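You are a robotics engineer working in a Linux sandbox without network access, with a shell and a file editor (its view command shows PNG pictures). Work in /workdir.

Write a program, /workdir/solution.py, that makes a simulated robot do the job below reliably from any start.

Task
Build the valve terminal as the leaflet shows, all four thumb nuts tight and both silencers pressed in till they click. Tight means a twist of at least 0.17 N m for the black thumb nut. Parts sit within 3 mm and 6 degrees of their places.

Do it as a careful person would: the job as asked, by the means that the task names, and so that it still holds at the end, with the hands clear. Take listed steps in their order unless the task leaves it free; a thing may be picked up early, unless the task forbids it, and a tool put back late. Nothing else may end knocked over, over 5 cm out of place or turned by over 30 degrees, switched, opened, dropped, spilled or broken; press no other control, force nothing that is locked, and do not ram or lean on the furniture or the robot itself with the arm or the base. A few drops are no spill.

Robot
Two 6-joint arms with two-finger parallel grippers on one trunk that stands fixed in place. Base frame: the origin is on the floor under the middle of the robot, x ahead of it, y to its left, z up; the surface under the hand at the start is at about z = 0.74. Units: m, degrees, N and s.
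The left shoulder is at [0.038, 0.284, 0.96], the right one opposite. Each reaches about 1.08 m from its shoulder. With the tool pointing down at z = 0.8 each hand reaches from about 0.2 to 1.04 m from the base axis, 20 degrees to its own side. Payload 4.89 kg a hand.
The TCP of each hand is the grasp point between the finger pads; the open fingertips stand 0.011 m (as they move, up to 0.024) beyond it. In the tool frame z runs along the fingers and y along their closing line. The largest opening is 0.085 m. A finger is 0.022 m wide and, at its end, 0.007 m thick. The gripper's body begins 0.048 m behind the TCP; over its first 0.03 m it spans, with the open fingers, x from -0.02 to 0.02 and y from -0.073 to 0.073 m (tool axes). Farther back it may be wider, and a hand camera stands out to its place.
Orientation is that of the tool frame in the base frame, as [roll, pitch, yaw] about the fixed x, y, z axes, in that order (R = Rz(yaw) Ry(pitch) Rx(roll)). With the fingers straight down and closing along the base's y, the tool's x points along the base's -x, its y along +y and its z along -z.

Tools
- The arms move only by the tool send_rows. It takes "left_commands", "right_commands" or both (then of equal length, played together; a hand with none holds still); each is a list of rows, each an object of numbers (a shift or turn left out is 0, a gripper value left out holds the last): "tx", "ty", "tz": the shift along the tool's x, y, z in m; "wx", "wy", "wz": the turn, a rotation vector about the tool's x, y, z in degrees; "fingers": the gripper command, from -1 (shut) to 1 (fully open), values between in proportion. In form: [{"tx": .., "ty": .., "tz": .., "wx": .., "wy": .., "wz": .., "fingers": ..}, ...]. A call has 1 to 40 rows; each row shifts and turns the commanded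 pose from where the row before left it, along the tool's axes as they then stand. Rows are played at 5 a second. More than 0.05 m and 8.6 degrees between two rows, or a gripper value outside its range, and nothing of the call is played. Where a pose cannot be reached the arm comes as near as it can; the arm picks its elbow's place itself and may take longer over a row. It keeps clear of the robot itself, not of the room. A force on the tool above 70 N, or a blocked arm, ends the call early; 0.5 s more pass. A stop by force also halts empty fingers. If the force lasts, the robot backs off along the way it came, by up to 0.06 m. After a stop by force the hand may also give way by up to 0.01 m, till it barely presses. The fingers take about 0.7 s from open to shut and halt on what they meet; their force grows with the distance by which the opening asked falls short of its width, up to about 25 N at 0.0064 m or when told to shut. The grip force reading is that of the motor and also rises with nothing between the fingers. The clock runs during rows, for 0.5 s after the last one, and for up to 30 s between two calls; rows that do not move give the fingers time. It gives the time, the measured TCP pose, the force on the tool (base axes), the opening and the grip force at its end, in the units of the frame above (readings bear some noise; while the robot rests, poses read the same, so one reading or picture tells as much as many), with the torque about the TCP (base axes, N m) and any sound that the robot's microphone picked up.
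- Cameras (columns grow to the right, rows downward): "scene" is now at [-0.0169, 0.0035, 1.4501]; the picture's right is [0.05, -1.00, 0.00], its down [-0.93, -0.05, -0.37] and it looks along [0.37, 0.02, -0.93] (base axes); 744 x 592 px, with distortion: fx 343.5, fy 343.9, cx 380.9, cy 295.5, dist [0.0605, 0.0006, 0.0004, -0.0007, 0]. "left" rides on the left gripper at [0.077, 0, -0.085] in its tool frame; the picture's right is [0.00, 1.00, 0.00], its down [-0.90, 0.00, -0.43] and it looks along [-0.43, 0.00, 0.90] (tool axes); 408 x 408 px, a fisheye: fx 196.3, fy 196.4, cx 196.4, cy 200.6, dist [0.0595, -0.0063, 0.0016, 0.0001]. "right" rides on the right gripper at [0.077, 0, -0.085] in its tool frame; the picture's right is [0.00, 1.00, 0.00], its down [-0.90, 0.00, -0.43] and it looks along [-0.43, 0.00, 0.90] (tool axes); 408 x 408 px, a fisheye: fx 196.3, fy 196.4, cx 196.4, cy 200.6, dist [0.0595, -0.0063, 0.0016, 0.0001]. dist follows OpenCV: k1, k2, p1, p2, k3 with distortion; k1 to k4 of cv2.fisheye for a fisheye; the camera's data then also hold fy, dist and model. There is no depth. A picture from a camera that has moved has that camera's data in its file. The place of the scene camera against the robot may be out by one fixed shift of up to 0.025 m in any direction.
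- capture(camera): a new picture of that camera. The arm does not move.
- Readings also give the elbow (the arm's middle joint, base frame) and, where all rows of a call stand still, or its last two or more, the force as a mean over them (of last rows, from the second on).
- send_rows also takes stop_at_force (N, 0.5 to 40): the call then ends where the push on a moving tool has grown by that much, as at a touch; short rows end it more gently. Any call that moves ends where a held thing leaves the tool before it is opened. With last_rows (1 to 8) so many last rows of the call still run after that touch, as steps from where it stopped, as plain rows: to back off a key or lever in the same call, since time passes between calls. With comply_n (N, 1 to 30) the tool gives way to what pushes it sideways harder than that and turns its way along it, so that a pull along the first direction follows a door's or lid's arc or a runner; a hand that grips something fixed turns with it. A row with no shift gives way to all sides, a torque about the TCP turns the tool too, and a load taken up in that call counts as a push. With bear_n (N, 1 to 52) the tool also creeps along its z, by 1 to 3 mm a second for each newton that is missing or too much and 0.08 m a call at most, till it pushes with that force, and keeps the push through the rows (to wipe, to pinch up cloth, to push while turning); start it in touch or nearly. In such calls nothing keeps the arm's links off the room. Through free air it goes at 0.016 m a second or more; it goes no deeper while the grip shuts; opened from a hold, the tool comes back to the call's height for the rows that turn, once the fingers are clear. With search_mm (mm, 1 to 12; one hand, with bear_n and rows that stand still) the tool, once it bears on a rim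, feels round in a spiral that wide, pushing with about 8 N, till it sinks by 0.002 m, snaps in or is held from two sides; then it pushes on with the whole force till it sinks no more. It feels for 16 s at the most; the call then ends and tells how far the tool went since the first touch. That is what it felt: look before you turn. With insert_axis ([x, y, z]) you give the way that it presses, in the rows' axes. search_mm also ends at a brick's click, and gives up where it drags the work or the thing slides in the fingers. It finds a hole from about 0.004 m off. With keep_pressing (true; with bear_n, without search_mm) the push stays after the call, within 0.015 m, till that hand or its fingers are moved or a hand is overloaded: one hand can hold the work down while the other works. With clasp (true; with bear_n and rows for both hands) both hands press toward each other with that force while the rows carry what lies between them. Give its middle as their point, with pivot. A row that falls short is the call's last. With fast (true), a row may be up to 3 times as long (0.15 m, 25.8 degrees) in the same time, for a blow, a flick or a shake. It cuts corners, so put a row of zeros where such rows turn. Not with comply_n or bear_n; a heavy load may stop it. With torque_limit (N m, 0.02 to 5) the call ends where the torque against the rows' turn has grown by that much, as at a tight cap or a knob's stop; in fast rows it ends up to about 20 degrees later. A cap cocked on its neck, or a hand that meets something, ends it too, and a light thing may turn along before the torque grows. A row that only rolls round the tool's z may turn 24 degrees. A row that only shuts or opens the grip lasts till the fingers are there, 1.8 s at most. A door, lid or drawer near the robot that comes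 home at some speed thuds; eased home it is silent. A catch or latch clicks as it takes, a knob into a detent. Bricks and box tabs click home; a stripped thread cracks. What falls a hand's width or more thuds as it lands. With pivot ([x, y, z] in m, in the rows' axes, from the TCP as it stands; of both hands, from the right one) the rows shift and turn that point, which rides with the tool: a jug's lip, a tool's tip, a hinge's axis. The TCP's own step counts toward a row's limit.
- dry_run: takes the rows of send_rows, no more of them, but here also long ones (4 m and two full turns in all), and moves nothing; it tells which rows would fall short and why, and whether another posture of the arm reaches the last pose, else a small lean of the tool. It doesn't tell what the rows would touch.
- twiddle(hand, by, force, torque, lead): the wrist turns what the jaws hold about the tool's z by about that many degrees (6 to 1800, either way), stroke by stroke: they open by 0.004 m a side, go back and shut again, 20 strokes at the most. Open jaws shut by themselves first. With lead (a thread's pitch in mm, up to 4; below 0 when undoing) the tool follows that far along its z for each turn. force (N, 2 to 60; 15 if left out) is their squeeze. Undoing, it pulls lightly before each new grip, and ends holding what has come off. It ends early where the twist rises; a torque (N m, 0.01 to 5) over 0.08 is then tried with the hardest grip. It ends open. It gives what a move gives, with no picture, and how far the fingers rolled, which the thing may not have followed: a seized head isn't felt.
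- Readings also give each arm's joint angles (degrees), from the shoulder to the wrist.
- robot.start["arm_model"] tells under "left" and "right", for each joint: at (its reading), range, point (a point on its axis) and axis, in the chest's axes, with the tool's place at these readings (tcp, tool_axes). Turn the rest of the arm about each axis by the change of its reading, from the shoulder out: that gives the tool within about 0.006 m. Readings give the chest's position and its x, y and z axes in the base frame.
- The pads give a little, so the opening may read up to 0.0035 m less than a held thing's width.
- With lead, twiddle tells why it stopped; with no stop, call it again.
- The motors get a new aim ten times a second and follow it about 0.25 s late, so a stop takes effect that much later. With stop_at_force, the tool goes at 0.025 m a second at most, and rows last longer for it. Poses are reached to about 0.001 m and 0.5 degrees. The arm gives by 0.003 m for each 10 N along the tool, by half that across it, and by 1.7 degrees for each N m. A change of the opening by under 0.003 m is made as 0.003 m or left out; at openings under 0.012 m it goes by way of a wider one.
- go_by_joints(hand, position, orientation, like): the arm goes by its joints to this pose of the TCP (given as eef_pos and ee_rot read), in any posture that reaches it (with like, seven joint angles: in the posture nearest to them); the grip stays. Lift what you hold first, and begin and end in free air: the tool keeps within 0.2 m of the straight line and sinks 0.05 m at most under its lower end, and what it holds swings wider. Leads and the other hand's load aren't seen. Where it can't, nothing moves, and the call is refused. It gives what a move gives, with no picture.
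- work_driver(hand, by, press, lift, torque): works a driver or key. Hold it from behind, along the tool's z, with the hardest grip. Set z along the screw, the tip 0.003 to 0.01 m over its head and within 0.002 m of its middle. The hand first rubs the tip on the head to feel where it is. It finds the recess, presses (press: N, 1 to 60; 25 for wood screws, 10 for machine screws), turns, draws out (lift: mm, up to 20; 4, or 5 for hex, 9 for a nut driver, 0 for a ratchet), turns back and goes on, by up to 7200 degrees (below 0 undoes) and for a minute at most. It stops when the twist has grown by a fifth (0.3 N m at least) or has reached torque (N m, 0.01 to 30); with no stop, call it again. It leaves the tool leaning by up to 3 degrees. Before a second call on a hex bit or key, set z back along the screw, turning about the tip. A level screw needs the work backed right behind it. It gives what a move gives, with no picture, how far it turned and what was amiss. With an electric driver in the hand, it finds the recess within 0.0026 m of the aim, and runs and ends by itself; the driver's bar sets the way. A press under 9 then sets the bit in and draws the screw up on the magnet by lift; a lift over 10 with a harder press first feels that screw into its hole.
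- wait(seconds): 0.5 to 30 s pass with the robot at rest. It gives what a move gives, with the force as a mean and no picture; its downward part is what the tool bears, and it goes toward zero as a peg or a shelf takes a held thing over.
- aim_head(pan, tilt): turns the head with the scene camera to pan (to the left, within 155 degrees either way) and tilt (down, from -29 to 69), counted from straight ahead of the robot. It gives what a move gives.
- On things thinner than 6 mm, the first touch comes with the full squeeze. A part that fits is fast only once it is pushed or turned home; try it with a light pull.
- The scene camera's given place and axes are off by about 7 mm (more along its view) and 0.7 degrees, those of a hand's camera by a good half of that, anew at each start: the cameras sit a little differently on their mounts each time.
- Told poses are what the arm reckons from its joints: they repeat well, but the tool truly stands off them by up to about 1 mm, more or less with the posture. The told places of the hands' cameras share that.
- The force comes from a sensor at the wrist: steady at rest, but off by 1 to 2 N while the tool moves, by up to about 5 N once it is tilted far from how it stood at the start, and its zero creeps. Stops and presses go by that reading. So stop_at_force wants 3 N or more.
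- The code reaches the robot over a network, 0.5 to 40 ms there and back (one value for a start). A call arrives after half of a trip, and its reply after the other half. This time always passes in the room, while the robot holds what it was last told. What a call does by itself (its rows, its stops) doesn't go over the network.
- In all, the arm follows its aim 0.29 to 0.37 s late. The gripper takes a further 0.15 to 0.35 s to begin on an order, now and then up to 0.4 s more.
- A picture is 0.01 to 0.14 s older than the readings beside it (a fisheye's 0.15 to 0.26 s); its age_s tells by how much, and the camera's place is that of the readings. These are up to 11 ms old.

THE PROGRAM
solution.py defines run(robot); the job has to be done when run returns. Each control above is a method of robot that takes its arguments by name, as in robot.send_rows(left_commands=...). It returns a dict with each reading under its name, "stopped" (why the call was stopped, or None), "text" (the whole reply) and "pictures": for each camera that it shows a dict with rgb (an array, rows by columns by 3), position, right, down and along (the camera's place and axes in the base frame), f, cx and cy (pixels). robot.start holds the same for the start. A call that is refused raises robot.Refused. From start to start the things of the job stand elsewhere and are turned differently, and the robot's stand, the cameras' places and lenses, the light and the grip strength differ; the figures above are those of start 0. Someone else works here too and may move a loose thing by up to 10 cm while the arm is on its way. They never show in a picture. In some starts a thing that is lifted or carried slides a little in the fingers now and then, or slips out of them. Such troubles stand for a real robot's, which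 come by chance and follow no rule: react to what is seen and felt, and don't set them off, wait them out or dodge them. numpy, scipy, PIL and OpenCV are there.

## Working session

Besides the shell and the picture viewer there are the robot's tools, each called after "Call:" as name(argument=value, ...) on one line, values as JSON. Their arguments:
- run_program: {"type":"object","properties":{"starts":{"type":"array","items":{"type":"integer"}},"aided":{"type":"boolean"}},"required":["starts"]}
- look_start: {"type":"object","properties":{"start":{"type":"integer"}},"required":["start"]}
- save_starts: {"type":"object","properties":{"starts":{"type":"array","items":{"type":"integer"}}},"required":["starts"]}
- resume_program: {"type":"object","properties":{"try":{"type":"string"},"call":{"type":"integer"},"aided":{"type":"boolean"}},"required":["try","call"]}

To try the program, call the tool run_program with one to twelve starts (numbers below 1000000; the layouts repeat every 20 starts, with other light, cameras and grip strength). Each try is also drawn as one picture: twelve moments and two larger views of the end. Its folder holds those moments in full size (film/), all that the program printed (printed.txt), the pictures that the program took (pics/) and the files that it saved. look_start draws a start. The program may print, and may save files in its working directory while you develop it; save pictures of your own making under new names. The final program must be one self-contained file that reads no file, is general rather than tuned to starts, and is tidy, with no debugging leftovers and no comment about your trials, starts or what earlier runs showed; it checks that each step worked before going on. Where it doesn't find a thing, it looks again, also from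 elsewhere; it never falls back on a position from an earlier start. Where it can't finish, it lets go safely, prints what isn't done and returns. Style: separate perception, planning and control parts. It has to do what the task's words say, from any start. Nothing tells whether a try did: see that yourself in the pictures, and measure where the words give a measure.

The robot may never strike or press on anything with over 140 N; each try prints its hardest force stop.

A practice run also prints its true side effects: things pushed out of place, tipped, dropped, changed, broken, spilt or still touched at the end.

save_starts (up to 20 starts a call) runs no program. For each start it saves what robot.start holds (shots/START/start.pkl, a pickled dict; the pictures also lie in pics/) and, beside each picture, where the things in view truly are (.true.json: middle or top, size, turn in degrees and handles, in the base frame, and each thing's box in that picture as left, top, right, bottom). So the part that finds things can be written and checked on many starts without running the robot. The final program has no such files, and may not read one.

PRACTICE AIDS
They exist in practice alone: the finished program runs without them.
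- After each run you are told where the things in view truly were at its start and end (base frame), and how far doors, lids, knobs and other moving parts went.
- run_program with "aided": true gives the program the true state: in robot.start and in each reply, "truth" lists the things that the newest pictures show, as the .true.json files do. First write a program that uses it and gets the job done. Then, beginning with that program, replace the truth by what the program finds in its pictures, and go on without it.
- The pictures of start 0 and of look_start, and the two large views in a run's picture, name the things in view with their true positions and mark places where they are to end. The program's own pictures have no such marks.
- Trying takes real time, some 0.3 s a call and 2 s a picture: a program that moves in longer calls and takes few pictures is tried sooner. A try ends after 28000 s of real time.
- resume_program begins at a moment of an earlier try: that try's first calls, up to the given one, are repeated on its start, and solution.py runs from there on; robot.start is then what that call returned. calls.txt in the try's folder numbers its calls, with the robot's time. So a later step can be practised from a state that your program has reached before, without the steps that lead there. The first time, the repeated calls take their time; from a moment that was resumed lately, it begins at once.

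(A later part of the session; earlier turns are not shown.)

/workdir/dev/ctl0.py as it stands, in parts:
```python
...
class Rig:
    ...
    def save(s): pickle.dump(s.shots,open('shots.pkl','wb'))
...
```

View /workdir/runs/032_start209/film.png

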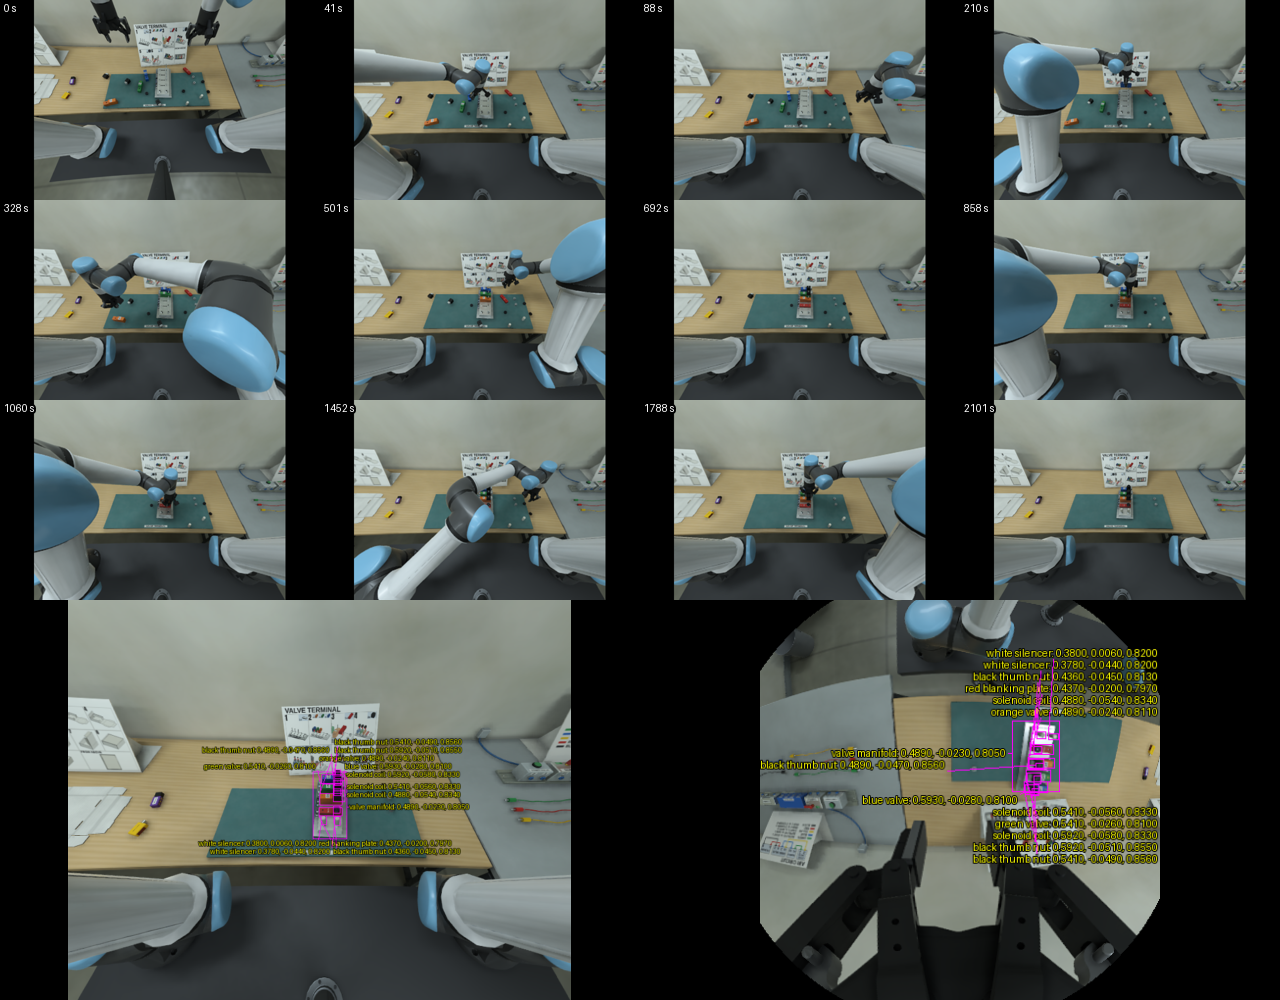

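Call:
run_program(starts=[221,222,225,227,228,230,231,233,234,238])

```text
start 221: the program ran to its end; ended at 1794 s after 1154 calls; force stops 0; side effects: none; picture: runs/033_start221/film.png
truly, at the start (base frame, m): valve manifold middle [0.52, 0.049, 0.806], turned 96.0 degrees; blue valve middle [0.656, 0.231, 0.774], turned 141.0 degrees; solenoid coil middle [0.522, 0.401, 0.767], turned -25.0 degrees; green valve middle [0.671, -0.032, 0.774], turned 60.0 degrees; solenoid coil middle [0.615, 0.39, 0.767], turned -120.0 degrees; orange valve middle [0.63, 0.479, 0.772], turned -10.0 degrees; solenoid coil middle [0.396, 0.191, 0.767], turned 28.0 degrees; red blanking plate middle [0.664, -0.321, 0.76], turned -12.0 degrees; black thumb nut middle [0.559, -0.26, 0.759], turned -105.0 degrees; black thumb nut middle [0.396, -0.032, 0.759], turned -149.0 degrees; black thumb nut middle [0.59, -0.192, 0.759], turned -157.0 degrees; black thumb nut middle [0.438, -0.258, 0.759], turned 144.0 degrees; white silencer middle [0.465, -0.201, 0.779], turned 4.0 degrees; white silencer middle [0.687, 0.046, 0.779], turned -78.0 degrees; valve terminal leaflet middle [0.83, 0.185, 0.873], turned -91.0 degrees; valve terminal board middle [0.542, 0.063, 0.755], turned -88.0 degrees
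truly, at the end (base frame, m): valve manifold middle [0.52, 0.049, 0.806], turned 96.0 degrees; blue valve middle [0.532, -0.054, 0.812], turned 96.0 degrees; solenoid coil middle [0.496, -0.006, 0.835], turned 97.0 degrees; green valve middle [0.527, -0.003, 0.812], turned 96.0 degrees; solenoid coil middle [0.49, 0.046, 0.835], turned 96.0 degrees; orange valve middle [0.52, 0.049, 0.812], turned 97.0 degrees; solenoid coil middle [0.501, -0.057, 0.835], turned 97.0 degrees; red blanking plate middle [0.515, 0.101, 0.798], turned 96.0 degrees; black thumb nut middle [0.502, -0.005, 0.857], turned -137.0 degrees; black thumb nut middle [0.491, 0.098, 0.813], turned -172.0 degrees; black thumb nut middle [0.508, -0.057, 0.857], turned 172.0 degrees; black thumb nut middle [0.497, 0.046, 0.857], turned 121.0 degrees; white silencer middle [0.533, 0.161, 0.82], turned 7.0 degrees; white silencer middle [0.483, 0.155, 0.82], turned -78.0 degrees
coil on the green valve: the coil slipped out of the fingers
The valve terminal is built.

start 222: the program ran to its end; ended at 1709 s after 1060 calls; force stops 0; side effects: none; picture: runs/033_start222/film.png
truly, at the start (base frame, m): valve manifold middle [0.437, -0.14, 0.806], turned -89.0 degrees; blue valve middle [0.451, 0.136, 0.774], turned -84.0 degrees; solenoid coil middle [0.242, -0.149, 0.767], turned -135.0 degrees; green valve middle [0.333, 0.192, 0.774], turned -87.0 degrees; solenoid coil middle [0.242, 0.152, 0.767], turned -39.0 degrees; orange valve middle [0.472, 0.243, 0.774], turned -22.0 degrees; solenoid coil middle [0.54, 0.186, 0.767], turned -97.0 degrees; red blanking plate middle [0.416, -0.371, 0.76], turned -46.0 degrees; black thumb nut middle [0.244, -0.068,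 0.759], turned -5.0 degrees; black thumb nut middle [0.311, -0.167, 0.759], turned 163.0 degrees; black thumb nut middle [0.539, -0.281, 0.759], turned 76.0 degrees; black thumb nut middle [0.259, -0.24, 0.759], turned 80.0 degrees; white silencer middle [0.53, -0.158, 0.779], turned -50.0 degrees; white silencer middle [0.488, -0.547, 0.767], turned -143.0 degrees; valve terminal leaflet middle [0.672, -0.186, 0.873], turned -91.0 degrees; valve terminal board middle [0.387, -0.141, 0.755], turned -89.0 degrees
truly, at the end (base frame, m): valve manifold middle [0.437, -0.14, 0.806], turned -89.0 degrees; blue valve middle [0.436, -0.036, 0.812], turned -89.0 degrees; solenoid coil middle [0.467, -0.088, 0.835], turned -89.0 degrees; green valve middle [0.437, -0.088, 0.812], turned -89.0 degrees; solenoid coil middle [0.469, -0.14, 0.835], turned -89.0 degrees; orange valve middle [0.438, -0.141, 0.812], turned -89.0 degrees; solenoid coil middle [0.467, -0.036, 0.835], turned -89.0 degrees; red blanking plate middle [0.439, -0.193, 0.798], turned -89.0 degrees; black thumb nut middle [0.46, -0.087, 0.857], turned -33.0 degrees; black thumb nut middle [0.459, -0.035, 0.857], turned 142.0 degrees; black thumb nut middle [0.463, -0.191, 0.813], turned 105.0 degrees; black thumb nut middle [0.461, -0.139, 0.857], turned 62.0 degrees; white silencer middle [0.465, -0.249, 0.82], turned -44.0 degrees; white silencer middle [0.415, -0.25, 0.82], turned -134.0 degrees
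The valve terminal is built.

start 225: the program ran to its end; ended at 1807 s after 1125 calls; force stops 0; side effects: none; picture: runs/033_start225/film.png
truly, at the start (base frame, m): valve manifold middle [0.433, -0.02, 0.806], turned -90.0 degrees; blue valve middle [0.532, 0.296, 0.774], turned -2.0 degrees; solenoid coil middle [0.251, 0.268, 0.767], turned 50.0 degrees; green valve middle [0.402, 0.236, 0.774], turned -25.0 degrees; solenoid coil middle [0.286, 0.111, 0.767], turned -18.0 degrees; orange valve middle [0.308, 0.358, 0.774], turned -99.0 degrees; solenoid coil middle [0.391, 0.394, 0.763], turned -172.0 degrees; red blanking plate middle [0.264, -0.238, 0.76], turned -136.0 degrees; black thumb nut middle [0.277, -0.367, 0.759], turned -152.0 degrees; black thumb nut middle [0.49, -0.218, 0.759], turned -17.0 degrees; black thumb nut middle [0.556, -0.362, 0.75], turned 121.0 degrees; black thumb nut middle [0.328, -0.15, 0.759], turned 0.0 degrees; white silencer middle [0.279, -0.104, 0.779], turned -164.0 degrees; white silencer middle [0.524, -0.309, 0.779], turned 52.0 degrees; valve terminal leaflet middle [0.686, -0.097, 0.873], turned -92.0 degrees; valve terminal board middle [0.383, -0.02, 0.755], turned -90.0 degrees
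truly, at the end (base frame, m): valve manifold middle [0.433, -0.02, 0.806], turned -90.0 degrees; blue valve middle [0.433, 0.084, 0.812], turned -90.0 degrees; solenoid coil middle [0.464, 0.032, 0.835], turned -90.0 degrees; green valve middle [0.434, 0.031, 0.812], turned -90.0 degrees; solenoid coil middle [0.465, 0.084, 0.835], turned -90.0 degrees; orange valve middle [0.434, -0.021, 0.812], turned -90.0 degrees; solenoid coil middle [0.464, -0.021, 0.835], turned -90.0 degrees; red blanking plate middle [0.434, -0.072, 0.798], turned -90.0 degrees; black thumb nut middle [0.457, -0.02, 0.857], turned -167.0 degrees; black thumb nut middle [0.457, -0.072, 0.813], turned 8.0 degrees; black thumb nut middle [0.457, 0.032, 0.857], turned 104.0 degrees; black thumb nut middle [0.457, 0.084, 0.857], turned -13.0 degrees; white silencer middle [0.458, -0.13, 0.82], turned -167.0 degrees; white silencer middle [0.408, -0.13, 0.82], turned 51.0 degrees
The valve terminal is built.

start 227: the program ran to its end; ended at 1741 s after 1096 calls; force stops 0; side effects: none; picture: runs/033_start227/film.png
truly, at the start (base frame, m): valve manifold middle [0.439, -0.016, 0.806], turned 20.0 degrees; blue valve middle [0.428, 0.213, 0.774], turned -5.0 degrees; solenoid coil middle [0.333, 0.193, 0.767], turned -101.0 degrees; green valve middle [0.583, 0.157, 0.774], turned -128.0 degrees; solenoid coil middle [0.451, 0.355, 0.767], turned 135.0 degrees; orange valve middle [0.356, 0.334, 0.774], turned 91.0 degrees; solenoid coil middle [0.495, 0.177, 0.767], turned 22.0 degrees; red blanking plate middle [0.463, -0.403, 0.76], turned 116.0 degrees; black thumb nut middle [0.525, -0.189, 0.759], turned -21.0 degrees; black thumb nut middle [0.468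, -0.294, 0.759], turned -67.0 degrees; black thumb nut middle [0.32, -0.308, 0.759], turned -132.0 degrees; black thumb nut middle [0.315, -0.411, 0.759], turned -130.0 degrees; white silencer middle [0.505, -0.327, 0.779], turned -94.0 degrees; white silencer middle [0.323, -0.209, 0.779], turned 98.0 degrees; valve terminal leaflet middle [0.79, -0.084, 0.873], turned -100.0 degrees; valve terminal board middle [0.451, -0.037, 0.755], turned -93.0 degrees
truly, at the end (base frame, m): valve manifold middle [0.44, -0.016, 0.806], turned 20.0 degrees; blue valve middle [0.343, -0.051, 0.812], turned 20.0 degrees; solenoid coil middle [0.332, -0.021, 0.835], turned 19.0 degrees; green valve middle [0.392, -0.033, 0.812], turned 20.0 degrees; solenoid coil middle [0.43, 0.014, 0.835], turned 19.0 degrees; orange valve middle [0.44, -0.015, 0.812], turned 20.0 degrees; solenoid coil middle [0.381, -0.004, 0.835], turned 20.0 degrees; red blanking plate middle [0.489, 0.001, 0.798], turned 20.0 degrees; black thumb nut middle [0.481, 0.024, 0.813], turned -31.0 degrees; black thumb nut middle [0.383, -0.011, 0.857], turned -87.0 degrees; black thumb nut middle [0.334, -0.028, 0.857], turned -148.0 degrees; black thumb nut middle [0.432, 0.007, 0.857], turned -155.0 degrees; white silencer middle [0.552, -0.002, 0.82], turned -79.0 degrees; white silencer middle [0.535, 0.045, 0.82], turned 108.0 degrees
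green valve: the green valve is no longer where it was seen
green valve: the green valve is no longer where it was seen
The valve terminal is built.

start 228: the program ran to its end; ended at 2175 s after 1346 calls; force stops 0; side effects: none; picture: runs/033_start228/film.png
truly, at the start (base frame, m): valve manifold middle [0.512, 0.051, 0.806], turned 174.0 degrees; blue valve middle [0.431, 0.41, 0.774], turned -9.0 degrees; solenoid coil middle [0.588, 0.406, 0.767], turned -86.0 degrees; green valve middle [0.626, 0.277, 0.774], turned 101.0 degrees; solenoid coil middle [0.635, 0.329, 0.767], turned 96.0 degrees; orange valve middle [0.352, 0.404, 0.774], turned -172.0 degrees; solenoid coil middle [0.4, 0.187, 0.767], turned -34.0 degrees; red blanking plate middle [0.385, -0.073, 0.76], turned -86.0 degrees; black thumb nut middle [0.642, -0.076, 0.759], turned 159.0 degrees; black thumb nut middle [0.605, -0.17, 0.759], turned -6.0 degrees; black thumb nut middle [0.604, -0.319, 0.759], turned 105.0 degrees; black thumb nut middle [0.589, -0.241, 0.759], turned 90.0 degrees; white silencer middle [0.408, -0.318, 0.779], turned -48.0 degrees; white silencer middle [0.363, -0.165, 0.779], turned 6.0 degrees; valve terminal leaflet middle [0.817, -0.075, 0.873], turned -97.0 degrees; valve terminal board middle [0.483, 0.011, 0.755], turned -89.0 degrees
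truly, at the end (base frame, m): valve manifold middle [0.512, 0.051, 0.806], turned 174.0 degrees; blue valve middle [0.616, 0.041, 0.812], turned 174.0 degrees; solenoid coil middle [0.509, 0.02, 0.835], turned 175.0 degrees; green valve middle [0.564, 0.045, 0.812], turned 174.0 degrees; solenoid coil middle [0.561, 0.015, 0.835], turned 175.0 degrees; orange valve middle [0.512, 0.051, 0.812], turned 174.0 degrees; solenoid coil middle [0.613, 0.01, 0.835], turned 174.0 degrees; red blanking plate middle [0.46, 0.055, 0.798], turned 174.0 degrees; black thumb nut middle [0.458, 0.032, 0.813], turned -152.0 degrees; black thumb nut middle [0.613, 0.017, 0.857], turned -21.0 degrees; black thumb nut middle [0.51, 0.027, 0.857], turned 94.0 degrees; black thumb nut middle [0.562, 0.022, 0.857], turned 71.0 degrees; white silencer middle [0.405, 0.086, 0.82], turned -41.0 degrees; white silencer middle [0.4, 0.037, 0.82], turned 1.0 degrees
orange valve: the orange valve slipped out of the fingers
orange valve: the arm did not get where it was sent
orange valve: the orange valve is no longer where it was seen
coil on the green valve: the coil slipped out of the fingers
coil on the orange valve: the coil slipped out of the fingers
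thumb nut on the red plate: the thumb nut slipped out of the fingers
thumb nut on the red plate: the thumb nut is no longer where it was seen
The valve terminal is built.

start 230: the program ran to its end; ended at 1770 s after 1089 calls; force stops 0; side effects: none; picture: runs/033_start230/film.png
truly, at the start (base frame, m): valve manifold middle [0.736, -0.053, 0.806], turned -89.0 degrees; blue valve middle [0.601, 0.074, 0.774], turned -129.0 degrees; solenoid coil middle [0.658, 0.313, 0.767], turned 68.0 degrees; green valve middle [0.752, 0.157, 0.774], turned -93.0 degrees; solenoid coil middle [0.827, 0.114, 0.767], turned 3.0 degrees; orange valve middle [0.759, 0.311, 0.774], turned -148.0 degrees; solenoid coil middle [0.572, 0.339, 0.767], turned -167.0 degrees; red blanking plate middle [0.828, -0.443, 0.76], turned 102.0 degrees; black thumb nut middle [0.535, -0.252, 0.759], turned 136.0 degrees; black thumb nut middle [0.842, -0.357, 0.759], turned -16.0 degrees; black thumb nut middle [0.556, -0.161, 0.759], turned 153.0 degrees; black thumb nut middle [0.785, -0.316, 0.759], turned 68.0 degrees; white silencer middle [0.613, -0.068, 0.779], turned -153.0 degrees; white silencer middle [0.855, -0.183, 0.767], turned 37.0 degrees; valve terminal board middle [0.686, -0.054, 0.755], turned -89.0 degrees
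truly, at the end (base frame, m): valve manifold middle [0.736, -0.054, 0.806], turned -89.0 degrees; blue valve middle [0.735, 0.05, 0.812], turned -89.0 degrees; solenoid coil middle [0.766, -0.002, 0.835], turned -88.0 degrees; green valve middle [0.736, -0.002, 0.812], turned -89.0 degrees; solenoid coil middle [0.765, 0.05, 0.835], turned -88.0 degrees; orange valve middle [0.737, -0.053, 0.812], turned -89.0 degrees; solenoid coil middle [0.767, -0.053, 0.835], turned -89.0 degrees; red blanking plate middle [0.737, -0.106, 0.798], turned -89.0 degrees; black thumb nut middle [0.759, -0.001, 0.857], turned 115.0 degrees; black thumb nut middle [0.76, -0.053, 0.857], turned -44.0 degrees; black thumb nut middle [0.761, -0.105, 0.813], turned 135.0 degrees; black thumb nut middle [0.758, 0.051, 0.857], turned 37.0 degrees; white silencer middle [0.713, -0.164, 0.82], turned -156.0 degrees; white silencer middle [0.763, -0.163, 0.82], turned 41.0 degrees
The valve terminal is built.

start 231: the program ran to its end; ended at 2098 s after 1338 calls; force stops 0; side effects: none; picture: runs/033_start231/film.png
truly, at the start (base frame, m): valve manifold middle [0.662, 0.078, 0.806], turned 84.0 degrees; blue valve middle [0.58, 0.333, 0.774], turned -22.0 degrees; solenoid coil middle [0.553, 0.141, 0.767], turned -174.0 degrees; green valve middle [0.466, 0.278, 0.774], turned 74.0 degrees; solenoid coil middle [0.642, 0.501, 0.767], turned 71.0 degrees; orange valve middle [0.723, 0.435, 0.774], turned 86.0 degrees; solenoid coil middle [0.467, 0.129, 0.767], turned 3.0 degrees; red blanking plate middle [0.559, -0.267, 0.76], turned -36.0 degrees; black thumb nut middle [0.704, -0.131, 0.759], turned -25.0 degrees; black thumb nut middle [0.756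, -0.254, 0.752], turned -90.0 degrees; black thumb nut middle [0.727, -0.195, 0.759], turned -66.0 degrees; black thumb nut middle [0.442, -0.226, 0.759], turned 163.0 degrees; white silencer middle [0.459, -0.115, 0.779], turned -28.0 degrees; white silencer middle [0.583, -0.131, 0.779], turned -112.0 degrees; valve terminal leaflet middle [0.936, 0.199, 0.873], turned -89.0 degrees; valve terminal board middle [0.586, 0.105, 0.755], turned -90.0 degrees
truly, at the end (base frame, m): valve manifold middle [0.662, 0.079, 0.806], turned 84.0 degrees; blue valve middle [0.652, -0.024, 0.812], turned 84.0 degrees; solenoid coil middle [0.622, -0.021, 0.835], turned 84.0 degrees; green valve middle [0.657, 0.027, 0.812], turned 84.0 degrees; solenoid coil middle [0.631, 0.082, 0.835], turned 84.0 degrees; orange valve middle [0.662, 0.079, 0.812], turned 84.0 degrees; solenoid coil middle [0.627, 0.031, 0.835], turned 84.0 degrees; red blanking plate middle [0.668, 0.131, 0.798], turned 84.0 degrees; black thumb nut middle [0.644, 0.133, 0.813], turned -60.0 degrees; black thumb nut middle [0.633, 0.029, 0.857], turned 108.0 degrees; black thumb nut middle [0.628, -0.022, 0.857], turned -91.0 degrees; black thumb nut middle [0.638, 0.081, 0.857], turned 158.0 degrees; white silencer middle [0.698, 0.186, 0.82], turned -20.0 degrees; white silencer middle [0.648, 0.191, 0.82], turned -129.0 degrees
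blue valve: the arm did not get where it was sent
blue valve: the blue valve is no longer where it was seen
coil on the green valve: the coil slipped out of the fingers
silencer 1: the silencer slipped out of the fingers
silencer 1: the silencer slipped out of the fingers
The valve terminal is built.

start 233: the program ran to its end; ended at 1773 s after 1109 calls; force stops 0; side effects: none; picture: runs/033_start233/film.png
truly, at the start (base frame, m): valve manifold middle [0.745, 0.017, 0.806], turned -89.0 degrees; blue valve middle [0.602, 0.075, 0.774], turned -87.0 degrees; solenoid coil middle [0.668, 0.299, 0.767], turned 114.0 degrees; green valve middle [0.843, 0.126, 0.774], turned 7.0 degrees; solenoid coil middle [0.863, 0.313, 0.763], turned 101.0 degrees; orange valve middle [0.726, 0.397, 0.774], turned 68.0 degrees; solenoid coil middle [0.593, 0.281, 0.767], turned -55.0 degrees; red blanking plate middle [0.558, -0.229, 0.76], turned 155.0 degrees; black thumb nut middle [0.644, 0.006, 0.759], turned -174.0 degrees; black thumb nut middle [0.677, -0.361, 0.759], turned -94.0 degrees; black thumb nut middle [0.574, -0.108, 0.759], turned 118.0 degrees; black thumb nut middle [0.638, -0.037, 0.759], turned 7.0 degrees; white silencer middle [0.739, -0.341, 0.779], turned -84.0 degrees; white silencer middle [0.821, -0.338, 0.779], turned 68.0 degrees; valve terminal board middle [0.695, 0.016, 0.755], turned -89.0 degrees
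truly, at the end (base frame, m): valve manifold middle [0.745, 0.016, 0.806], turned -89.0 degrees; blue valve middle [0.744, 0.12, 0.812], turned -89.0 degrees; solenoid coil middle [0.774, 0.121, 0.835], turned -89.0 degrees; green valve middle [0.745, 0.068, 0.812], turned -90.0 degrees; solenoid coil middle [0.775, 0.068, 0.835], turned -89.0 degrees; orange valve middle [0.745, 0.016, 0.812], turned -89.0 degrees; solenoid coil middle [0.776, 0.016, 0.835], turned -89.0 degrees; red blanking plate middle [0.746, -0.035, 0.798], turned -89.0 degrees; black thumb nut middle [0.767, 0.12, 0.857], turned 163.0 degrees; black thumb nut middle [0.769, 0.016, 0.857], turned -115.0 degrees; black thumb nut middle [0.768, 0.068, 0.857], turned 105.0 degrees; black thumb nut middle [0.77, -0.036, 0.813], turned -17.0 degrees; white silencer middle [0.722, -0.094, 0.82], turned -76.0 degrees; white silencer middle [0.772, -0.093, 0.82], turned 79.0 degrees
The valve terminal is built.

start 234: the program ran to its end; ended at 1788 s after 1133 calls; force stops 0; side effects: none; picture: runs/033_start234/film.png
truly, at the start (base frame, m): valve manifold middle [0.475, -0.092, 0.806], turned 176.0 degrees; blue valve middle [0.581, 0.41, 0.753], turned -86.0 degrees; solenoid coil middle [0.316, 0.203, 0.767], turned 36.0 degrees; green valve middle [0.553, 0.139, 0.774], turned 91.0 degrees; solenoid coil middle [0.345, 0.069, 0.767], turned -24.0 degrees; orange valve middle [0.565, 0.081, 0.774], turned 70.0 degrees; solenoid coil middle [0.374, 0.136, 0.767], turned 54.0 degrees; red blanking plate middle [0.445, 0.037, 0.76], turned 77.0 degrees; black thumb nut middle [0.511, -0.427, 0.759], turned 133.0 degrees; black thumb nut middle [0.327, -0.329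, 0.759], turned 109.0 degrees; black thumb nut middle [0.565, -0.27, 0.759], turned 111.0 degrees; black thumb nut middle [0.523, -0.332, 0.759], turned 174.0 degrees; white silencer middle [0.503, -0.231, 0.779], turned 70.0 degrees; white silencer middle [0.581, -0.423, 0.779], turned 161.0 degrees; valve terminal board middle [0.46, -0.035, 0.755], turned -90.0 degrees; valve terminal leaflet middle [0.785, -0.014, 0.873], turned -91.0 degrees
truly, at the end (base frame, m): valve manifold middle [0.475, -0.092, 0.806], turned 176.0 degrees; blue valve middle [0.578, -0.1, 0.812], turned 175.0 degrees; solenoid coil middle [0.473, -0.122, 0.835], turned 175.0 degrees; green valve middle [0.526, -0.096, 0.812], turned 175.0 degrees; solenoid coil middle [0.576, -0.13, 0.835], turned 175.0 degrees; orange valve middle [0.475, -0.091, 0.812], turned 175.0 degrees; solenoid coil middle [0.524, -0.127, 0.835], turned 175.0 degrees; red blanking plate middle [0.423, -0.087, 0.798], turned 175.0 degrees; black thumb nut middle [0.473, -0.116, 0.857], turned 120.0 degrees; black thumb nut middle [0.525, -0.12, 0.857], turned 90.0 degrees; black thumb nut middle [0.421, -0.112, 0.813], turned 93.0 degrees; black thumb nut middle [0.577, -0.124, 0.857], turned 156.0 degrees; white silencer middle [0.363, -0.108, 0.82], turned 73.0 degrees; white silencer middle [0.367, -0.058, 0.82], turned 164.0 degrees
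The valve terminal is built.

start 238: the program ran to its end; ended at 1932 s after 1213 calls; force stops 0; side effects: none; picture: runs/033_start238/film.png
truly, at the start (base frame, m): valve manifold middle [0.445, -0.017, 0.806], turned 105.0 degrees; blue valve middle [0.503, 0.255, 0.774], turned -85.0 degrees; solenoid coil middle [0.3, 0.113, 0.767], turned -116.0 degrees; green valve middle [0.545, 0.183, 0.774], turned 113.0 degrees; solenoid coil middle [0.313, 0.273, 0.767], turned -178.0 degrees; orange valve middle [0.367, 0.402, 0.77], turned -9.0 degrees; solenoid coil middle [0.389, 0.201, 0.767], turned 87.0 degrees; red blanking plate middle [0.534, -0.417, 0.76], turned 1.0 degrees; black thumb nut middle [0.603, -0.098, 0.752], turned -122.0 degrees; black thumb nut middle [0.477, -0.356, 0.759], turned 63.0 degrees; black thumb nut middle [0.576, -0.41, 0.759], turned -9.0 degrees; black thumb nut middle [0.496, -0.302, 0.759], turned -7.0 degrees; white silencer middle [0.625, -0.019, 0.749], turned -95.0 degrees; white silencer middle [0.36, -0.404, 0.779], turned 101.0 degrees; valve terminal leaflet middle [0.752, 0.007, 0.873], turned -93.0 degrees; valve terminal board middle [0.433, -0.02, 0.755], turned -90.0 degrees
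truly, at the end (base frame, m): valve manifold middle [0.445, -0.017, 0.806], turned 105.0 degrees; blue valve middle [0.471, -0.117, 0.812], turned 105.0 degrees; solenoid coil middle [0.442, -0.125, 0.835], turned 105.0 degrees; green valve middle [0.458, -0.067, 0.812], turned 105.0 degrees; solenoid coil middle [0.414, -0.024, 0.835], turned 105.0 degrees; orange valve middle [0.445, -0.017, 0.812], turned 105.0 degrees; solenoid coil middle [0.428, -0.074, 0.835], turned 104.0 degrees; red blanking plate middle [0.432, 0.034, 0.798], turned 105.0 degrees; black thumb nut middle [0.409, 0.028, 0.813], turned -58.0 degrees; black thumb nut middle [0.435, -0.073, 0.857], turned 33.0 degrees; black thumb nut middle [0.422, -0.023, 0.857], turned -25.0 degrees; black thumb nut middle [0.448, -0.123, 0.857], turned -29.0 degrees; white silencer middle [0.393, 0.084, 0.82], turned -56.0 degrees; white silencer middle [0.441, 0.096, 0.82], turned 109.0 degrees
coil on the green valve: the coil slipped out of the fingers
The valve terminal is built.
```

```bash
cd /workdir/runs; cmp 033_start231/solution.py ../solution.py && cmp 032_start209/solution.py ../solution.py && echo same file; ls 033_start231/pics | sed -n 1,6p; ls 033_start231/pics | wc -l; head -3 033_start231/calls.txt; awk '{print $4}' 033_start231/calls.txt | sort | uniq -c; sed -n 120,215p 033_start231/calls.txt | awk '{printf "%s:%s:%s ", $1,$2,substr($4,1,4)}'; echo; cat 03[23]_*/printed.txt | sed 's/^[^:]*: //' | sed -E 's/the (blue valve|green valve|orange valve|coil|thumb nut|silencer|red plate) /the part /' | sort | uniq -c; grep -l slipped 03[23]_*/printed.txt | wc -l
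```

```text
same file
000_left.json
000_left.png
000_right.json
000_right.png
000_scene.json
000_scene.png
336
1 4.1 s send_rows
2 5.7 s send_rows
3 9.5 s send_rows
      1 aim_head
    165 capture
    191 dry_run
    743 send_rows
    238 wait
120:181.7:dry_ 121:181.7:dry_ 122:181.7:dry_ 123:184.5:send 124:185.9:send 125:186.9:wait 126:186.9:capt 127:188.7:send 128:192.1:send 129:192.9:send 130:194.1:send 131:196.4:send 132:196.8:dry_ 133:205.4:send 134:206.4:wait 135:207.4:wait 136:208.6:send 137:209.6:wait 138:210.8:send 139:211.8:wait 140:212.8:wait 141:215.9:send 142:215.9:dry_ 143:216.0:dry_ 144:219.6:send 145:220.6:wait 146:221.8:send 147:222.9:send 148:224.1:send 149:225.5:send 150:225.8:dry_ 151:227.4:send 152:228.4:wait 153:228.4:capt 154:228.6:dry_ 155:230.4:send 156:231.4:wait 157:231.4:capt 158:234.4:dry_ 159:237.0:send 160:238.0:wait 161:238.0:capt 162:238.2:dry_ 163:243.6:send 164:244.6:wait 165:244.6:capt 166:246.9:wait 167:250.0:send 168:250.4:dry_ 169:252.2:send 170:253.2:wait 171:253.2:capt 172:253.6:dry_ 173:255.6:send 174:256.6:wait 175:256.6:capt 176:259.3:dry_ 177:259.3:dry_ 178:259.3:dry_ 179:261.0:send 180:262.2:send 181:263.2:wait 182:263.2:capt 183:265.1:send 184:268.5:send 185:269.3:send 186:270.5:send 187:272.7:send 188:273.2:dry_ 189:277.2:send 190:278.2:wait 191:278.2:capt 192:280.8:send 193:282.2:send 194:283.2:wait 195:283.2:capt 196:285.7:send 197:288.4:send 198:291.8:send 199:296.9:send 200:298.2:send 201:299.6:send 202:300.6:wait 203:300.6:capt 204:302.4:dry_ 205:306.2:send 206:307.2:wait 207:307.2:capt 208:307.6:dry_ 209:309.4:send 210:310.4:wait 211:310.4:capt 212:317.6:dry_ 213:317.6:dry_ 214:317.6:dry_ 215:319.2:send 
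     20 The valve terminal is built.
      2 the arm did not get where it was sent
      1 the part comes to rest on nothing
      6 the part is no longer where it was seen
     13 the part slipped out of the fingers
6
```

```bash
cd /workdir; cp solution.py tmp/final_solution.py; sed -n 215,360p runs/033_start228/calls.txt | awk '{printf "%s:%s:%s ", $1,$2,substr($4,1,1)}'; cat > solution.py <<'E'
def run(robot):
    print(robot.start["text"][:1500])
E
```

```text
215:352.6:s 216:353.6:w 217:353.6:c 218:357.1:d 219:359.0:s 220:360.0:w 221:360.0:c 222:360.7:d 223:369.1:s 224:370.2:w 225:370.2:c 226:375.1:d 227:375.1:d 228:375.2:d 229:379.1:s 230:379.9:s 231:380.9:w 232:380.9:c 233:382.8:s 234:386.0:s 235:386.9:s 236:388.1:s 237:390.4:s 238:390.5:d 239:393.1:s 240:394.1:w 241:395.1:w 242:398.1:s 243:398.6:d 244:400.4:s 245:401.4:w 246:402.4:w 247:402.4:c 248:402.9:d 249:405.1:s 250:406.1:w 251:406.1:c 252:406.6:d 253:410.1:s 254:411.1:w 255:411.1:c 256:416.2:d 257:417.9:s 258:418.9:w 259:418.9:c 260:419.3:d 261:421.1:s 262:422.1:w 263:422.1:c 264:424.6:d 265:424.6:d 266:424.6:d 267:427.9:s 268:429.6:s 269:430.6:w 270:430.6:c 271:432.4:s 272:435.8:s 273:436.7:s 274:438.1:s 275:440.4:s 276:440.6:d 277:444.6:s 278:445.6:w 279:446.9:s 280:447.9:w 281:449.1:s 282:450.1:w 283:451.2:w 284:452.2:w 285:455.2:s 286:455.3:d 287:455.4:d 288:458.6:s 289:459.7:w 290:460.9:s 291:461.9:w 292:463.2:s 293:464.6:s 294:466.5:s 295:468.0:s 296:468.1:d 297:469.8:s 298:470.8:w 299:470.8:c 300:471.1:d 301:473.0:s 302:474.0:w 303:474.0:c 304:476.7:d 305:479.0:s 306:480.0:w 307:480.0:c 308:480.3:d 309:486.9:s 310:487.9:w 311:487.9:c 312:490.0:w 313:493.1:s 314:493.5:d 315:495.5:s 316:496.6:w 317:496.6:c 318:496.9:d 319:498.8:s 320:499.8:w 321:499.8:c 322:502.4:d 323:502.4:d 324:502.4:d 325:507.3:s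 326:508.8:s 327:509.8:w 328:509.8:c 329:511.7:s 330:515.2:s 331:516.0:s 332:517.5:s 333:519.7:s 334:520.1:d 335:524.1:s 336:525.1:w 337:525.1:c 338:527.5:s 339:528.5:w 340:529.9:s 341:530.9:w 342:531.0:c 343:533.4:s 344:536.3:s 345:539.8:s 346:544.8:s 347:546.0:s 348:547.5:s 349:548.5:w 350:548.5:c 351:549.8:d 352:554.3:s 353:555.3:w 354:555.3:c 355:555.6:d 356:558.5:s 357:559.5:w 358:559.5:c 359:562.5:d 360:562.5:d 
```

Call:
resume_program(try="033_start231", call=138)

```text
start 231: the program ran to its end; ended at 211 s after 0 calls; force stops 0; side effects: vt blue is still touched; picture: runs/034_start231/film.png
truly, at the start (base frame, m): valve manifold middle [0.662, 0.078, 0.806], turned 84.0 degrees; blue valve middle [0.58, 0.333, 0.774], turned -22.0 degrees; solenoid coil middle [0.553, 0.141, 0.767], turned -174.0 degrees; green valve middle [0.466, 0.278, 0.774], turned 74.0 degrees; solenoid coil middle [0.642, 0.501, 0.767], turned 71.0 degrees; orange valve middle [0.723, 0.435, 0.774], turned 86.0 degrees; solenoid coil middle [0.467, 0.129, 0.767], turned 3.0 degrees; red blanking plate middle [0.559, -0.267, 0.76], turned -36.0 degrees; black thumb nut middle [0.704, -0.131, 0.759], turned -25.0 degrees; black thumb nut middle [0.756, -0.254, 0.752], turned -90.0 degrees; black thumb nut middle [0.727, -0.195, 0.759], turned -66.0 degrees; black thumb nut middle [0.442, -0.226, 0.759], turned 163.0 degrees; white silencer middle [0.459, -0.115, 0.779], turned -28.0 degrees; white silencer middle [0.583, -0.131, 0.779], turned -112.0 degrees; valve terminal leaflet middle [0.936, 0.199, 0.873], turned -89.0 degrees; valve terminal board middle [0.586, 0.105, 0.755], turned -90.0 degrees
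truly, at the end (base frame, m): valve manifold middle [0.662, 0.078, 0.806], turned 84.0 degrees; blue valve middle [0.667, -0.027, 0.869], turned 84.0 degrees; solenoid coil middle [0.553, 0.141, 0.767], turned -174.0 degrees; green valve middle [0.466, 0.278, 0.774], turned 74.0 degrees; solenoid coil middle [0.642, 0.501, 0.767], turned 71.0 degrees; orange valve middle [0.723, 0.435, 0.774], turned 86.0 degrees; solenoid coil middle [0.467, 0.129, 0.767], turned 3.0 degrees; red blanking plate middle [0.559, -0.267, 0.76], turned -36.0 degrees; black thumb nut middle [0.704, -0.131, 0.759], turned -25.0 degrees; black thumb nut middle [0.756, -0.254, 0.752], turned -90.0 degrees; black thumb nut middle [0.727, -0.195, 0.759], turned -66.0 degrees; black thumb nut middle [0.442, -0.226, 0.759], turned 163.0 degrees; white silencer middle [0.459, -0.115, 0.779], turned -28.0 degrees; white silencer middle [0.583, -0.131, 0.779], turned -112.0 degrees; valve terminal board middle [0.586, 0.105, 0.755], turned -90.0 degrees; valve terminal leaflet middle [0.936, 0.199, 0.873], turned -89.0 degrees
t: 210.8
left_eef_pos: [0.6475, -0.0252, 0.9083]
left_ee_rot: [-179.9, 1.2, -5.4]
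left_force: [2.7, 0.0, -0.5]
left_mean force: [3.1, -0.09, -0.61]
left_torque: [0.01, -0.12, 0.02]
left_width: 0.0259
left_grasp_force: 26.5
left_joint angles: [26.6, 38.3, 0.0, 72.7, 109.9, 89.6, -158.8]
left_elbow: [0.2929, 0.296, 1.293]
right_eef_pos: [0.3804, -0.3604, 1.4198]
right_ee_rot: [-180.0, 0.3, 179.7]
right_force: [-0.5, 0.0, -0.4]
right_mean force: [-0.46, -0.37, -0.61]
right_torque: [0.01, -0.09, 0.0]
right_width: 0.0403
right_grasp_force: 0.0
right_joint angles: [-13.8, -10.2, 0.0, 54.0, 44.1, 89.9, -13.5]
right_elbow: [-0.0119, -0.3952, 1.3781]
left joints allow a turn about the tool's z of: [10.0, -330.0]
chest position: [0.0001, 0.0001, 0.9601]
chest axes: [[1.0, 0.0, -0.0001], [0.0, 1.0, 0.0], [0.0001, 0.0, 1.0]]
head pan, tilt: [0.1, 55.1]
```

Call:
resume_program(try="033_start228", call=281)

```text
start 228: the program ran to its end; ended at 449 s after 0 calls; force stops 0; side effects: vt orange is still touched; picture: runs/035_start228/film.png
truly, at the start (base frame, m): valve manifold middle [0.512, 0.051, 0.806], turned 174.0 degrees; blue valve middle [0.431, 0.41, 0.774], turned -9.0 degrees; solenoid coil middle [0.588, 0.406, 0.767], turned -86.0 degrees; green valve middle [0.626, 0.277, 0.774], turned 101.0 degrees; solenoid coil middle [0.635, 0.329, 0.767], turned 96.0 degrees; orange valve middle [0.352, 0.404, 0.774], turned -172.0 degrees; solenoid coil middle [0.4, 0.187, 0.767], turned -34.0 degrees; red blanking plate middle [0.385, -0.073, 0.76], turned -86.0 degrees; black thumb nut middle [0.642, -0.076, 0.759], turned 159.0 degrees; black thumb nut middle [0.605, -0.17, 0.759], turned -6.0 degrees; black thumb nut middle [0.604, -0.319, 0.759], turned 105.0 degrees; black thumb nut middle [0.589, -0.241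, 0.759], turned 90.0 degrees; white silencer middle [0.408, -0.318, 0.779], turned -48.0 degrees; white silencer middle [0.363, -0.165, 0.779], turned 6.0 degrees; valve terminal leaflet middle [0.817, -0.075, 0.873], turned -97.0 degrees; valve terminal board middle [0.483, 0.011, 0.755], turned -89.0 degrees
truly, at the end (base frame, m): valve manifold middle [0.512, 0.051, 0.806], turned 174.0 degrees; blue valve middle [0.616, 0.041, 0.812], turned 174.0 degrees; solenoid coil middle [0.588, 0.405, 0.767], turned -86.0 degrees; green valve middle [0.564, 0.045, 0.812], turned 174.0 degrees; solenoid coil middle [0.635, 0.329, 0.767], turned 96.0 degrees; orange valve middle [0.513, 0.066, 0.886], turned 175.0 degrees; solenoid coil middle [0.4, 0.187, 0.767], turned -34.0 degrees; red blanking plate middle [0.385, -0.073, 0.76], turned -86.0 degrees; black thumb nut middle [0.642, -0.076, 0.759], turned 159.0 degrees; black thumb nut middle [0.605, -0.17, 0.759], turned -6.0 degrees; black thumb nut middle [0.604, -0.319, 0.759], turned 105.0 degrees; black thumb nut middle [0.589, -0.241, 0.759], turned 90.0 degrees; white silencer middle [0.408, -0.318, 0.779], turned -48.0 degrees; white silencer middle [0.363, -0.165, 0.779], turned 6.0 degrees; valve terminal board middle [0.483, 0.01, 0.755], turned -89.0 degrees; valve terminal leaflet middle [0.817, -0.075, 0.873], turned -97.0 degrees
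t: 449.1
left_eef_pos: [0.3788, 0.3607, 1.4199]
left_ee_rot: [179.9, 0.0, -179.8]
left_force: [0.2, 0.0, -0.3]
left_mean force: [0.13, 0.05, -0.32]
left_torque: [0.0, 0.01, -0.01]
left_width: 0.0344
left_grasp_force: 0.0
left_joint angles: [-13.6, -10.1, 0.0, 53.8, 43.7, 90.1, -13.4]
left_elbow: [-0.0109, 0.3958, 1.378]
right_eef_pos: [0.5112, 0.0527, 0.9231]
right_ee_rot: [179.9, 0.1, -95.0]
right_force: [0.1, 19.1, 23.0]
right_mean force: [0.19, 18.85, 22.59]
right_torque: [0.43, -0.07, -0.01]
right_width: 0.026
right_grasp_force: 42.7
right_joint angles: [34.4, 26.4, 0.0, 90.2, 116.5, 89.8, -50.6]
right_elbow: [0.212, -0.3071, 1.341]
right joints allow a turn about the tool's z of: [220.0, -120.0]
chest position: [-0.0002, 0.0005, 0.9598]
chest axes: [[1.0, 0.0, 0.0004], [0.0, 1.0, -0.0004], [-0.0004, 0.0004, 1.0]]
head pan, tilt: [0.0, 55.0]
```

```bash
cd /workdir; cp tmp/final_solution.py solution.py; cmp solution.py runs/033_start231/solution.py && echo restored; python - <<'E'
from PIL import Image
import glob
ims=[Image.open(f).convert('RGB') for f in sorted(glob.glob('/workdir/runs/03[45]_start*/film.png'))]
out=Image.new('RGB',(1280,400*len(ims)))
for k,im in enumerate(ims): out.paste(im.crop((0,im.height-400,1280,im.height)),(0,400*k))
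out.save('/workdir/tmp/b.png'); print(len(ims))
E
```

```text
restored
2
```

View /workdir/tmp/b.png

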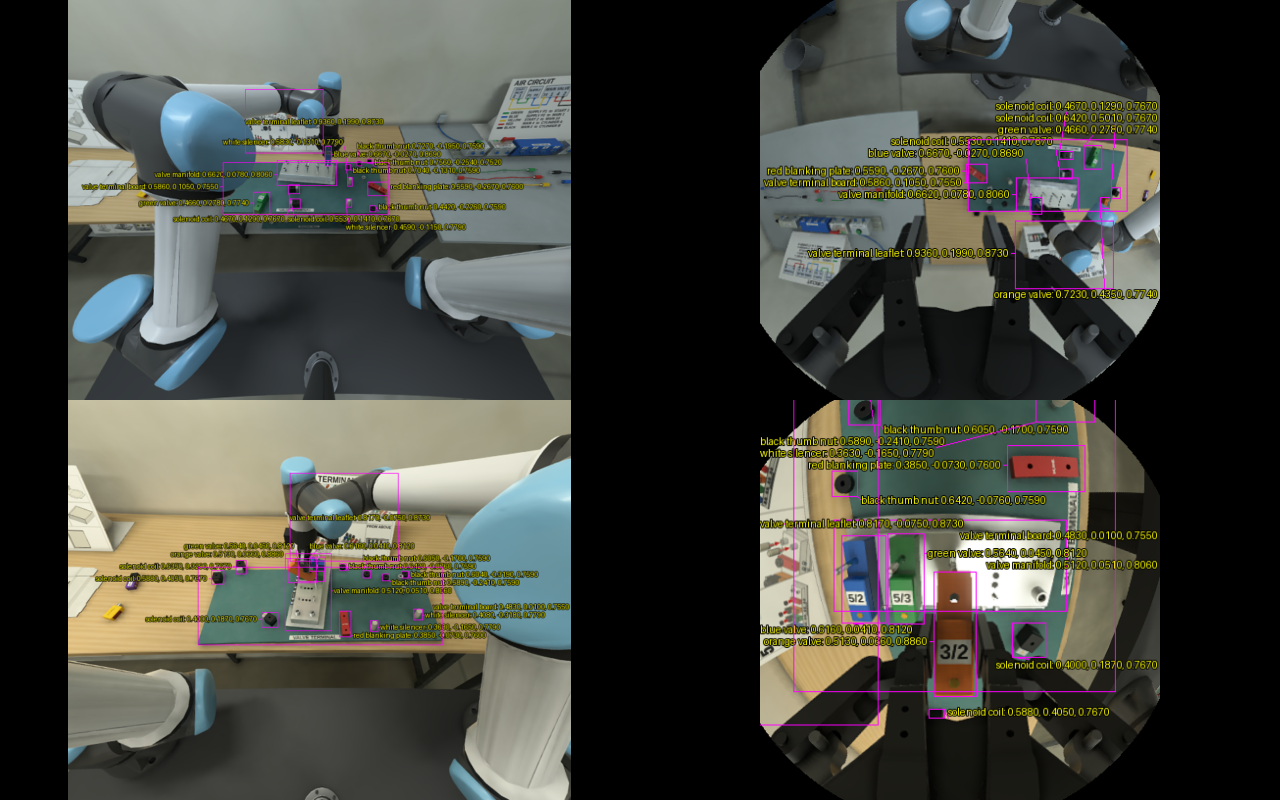

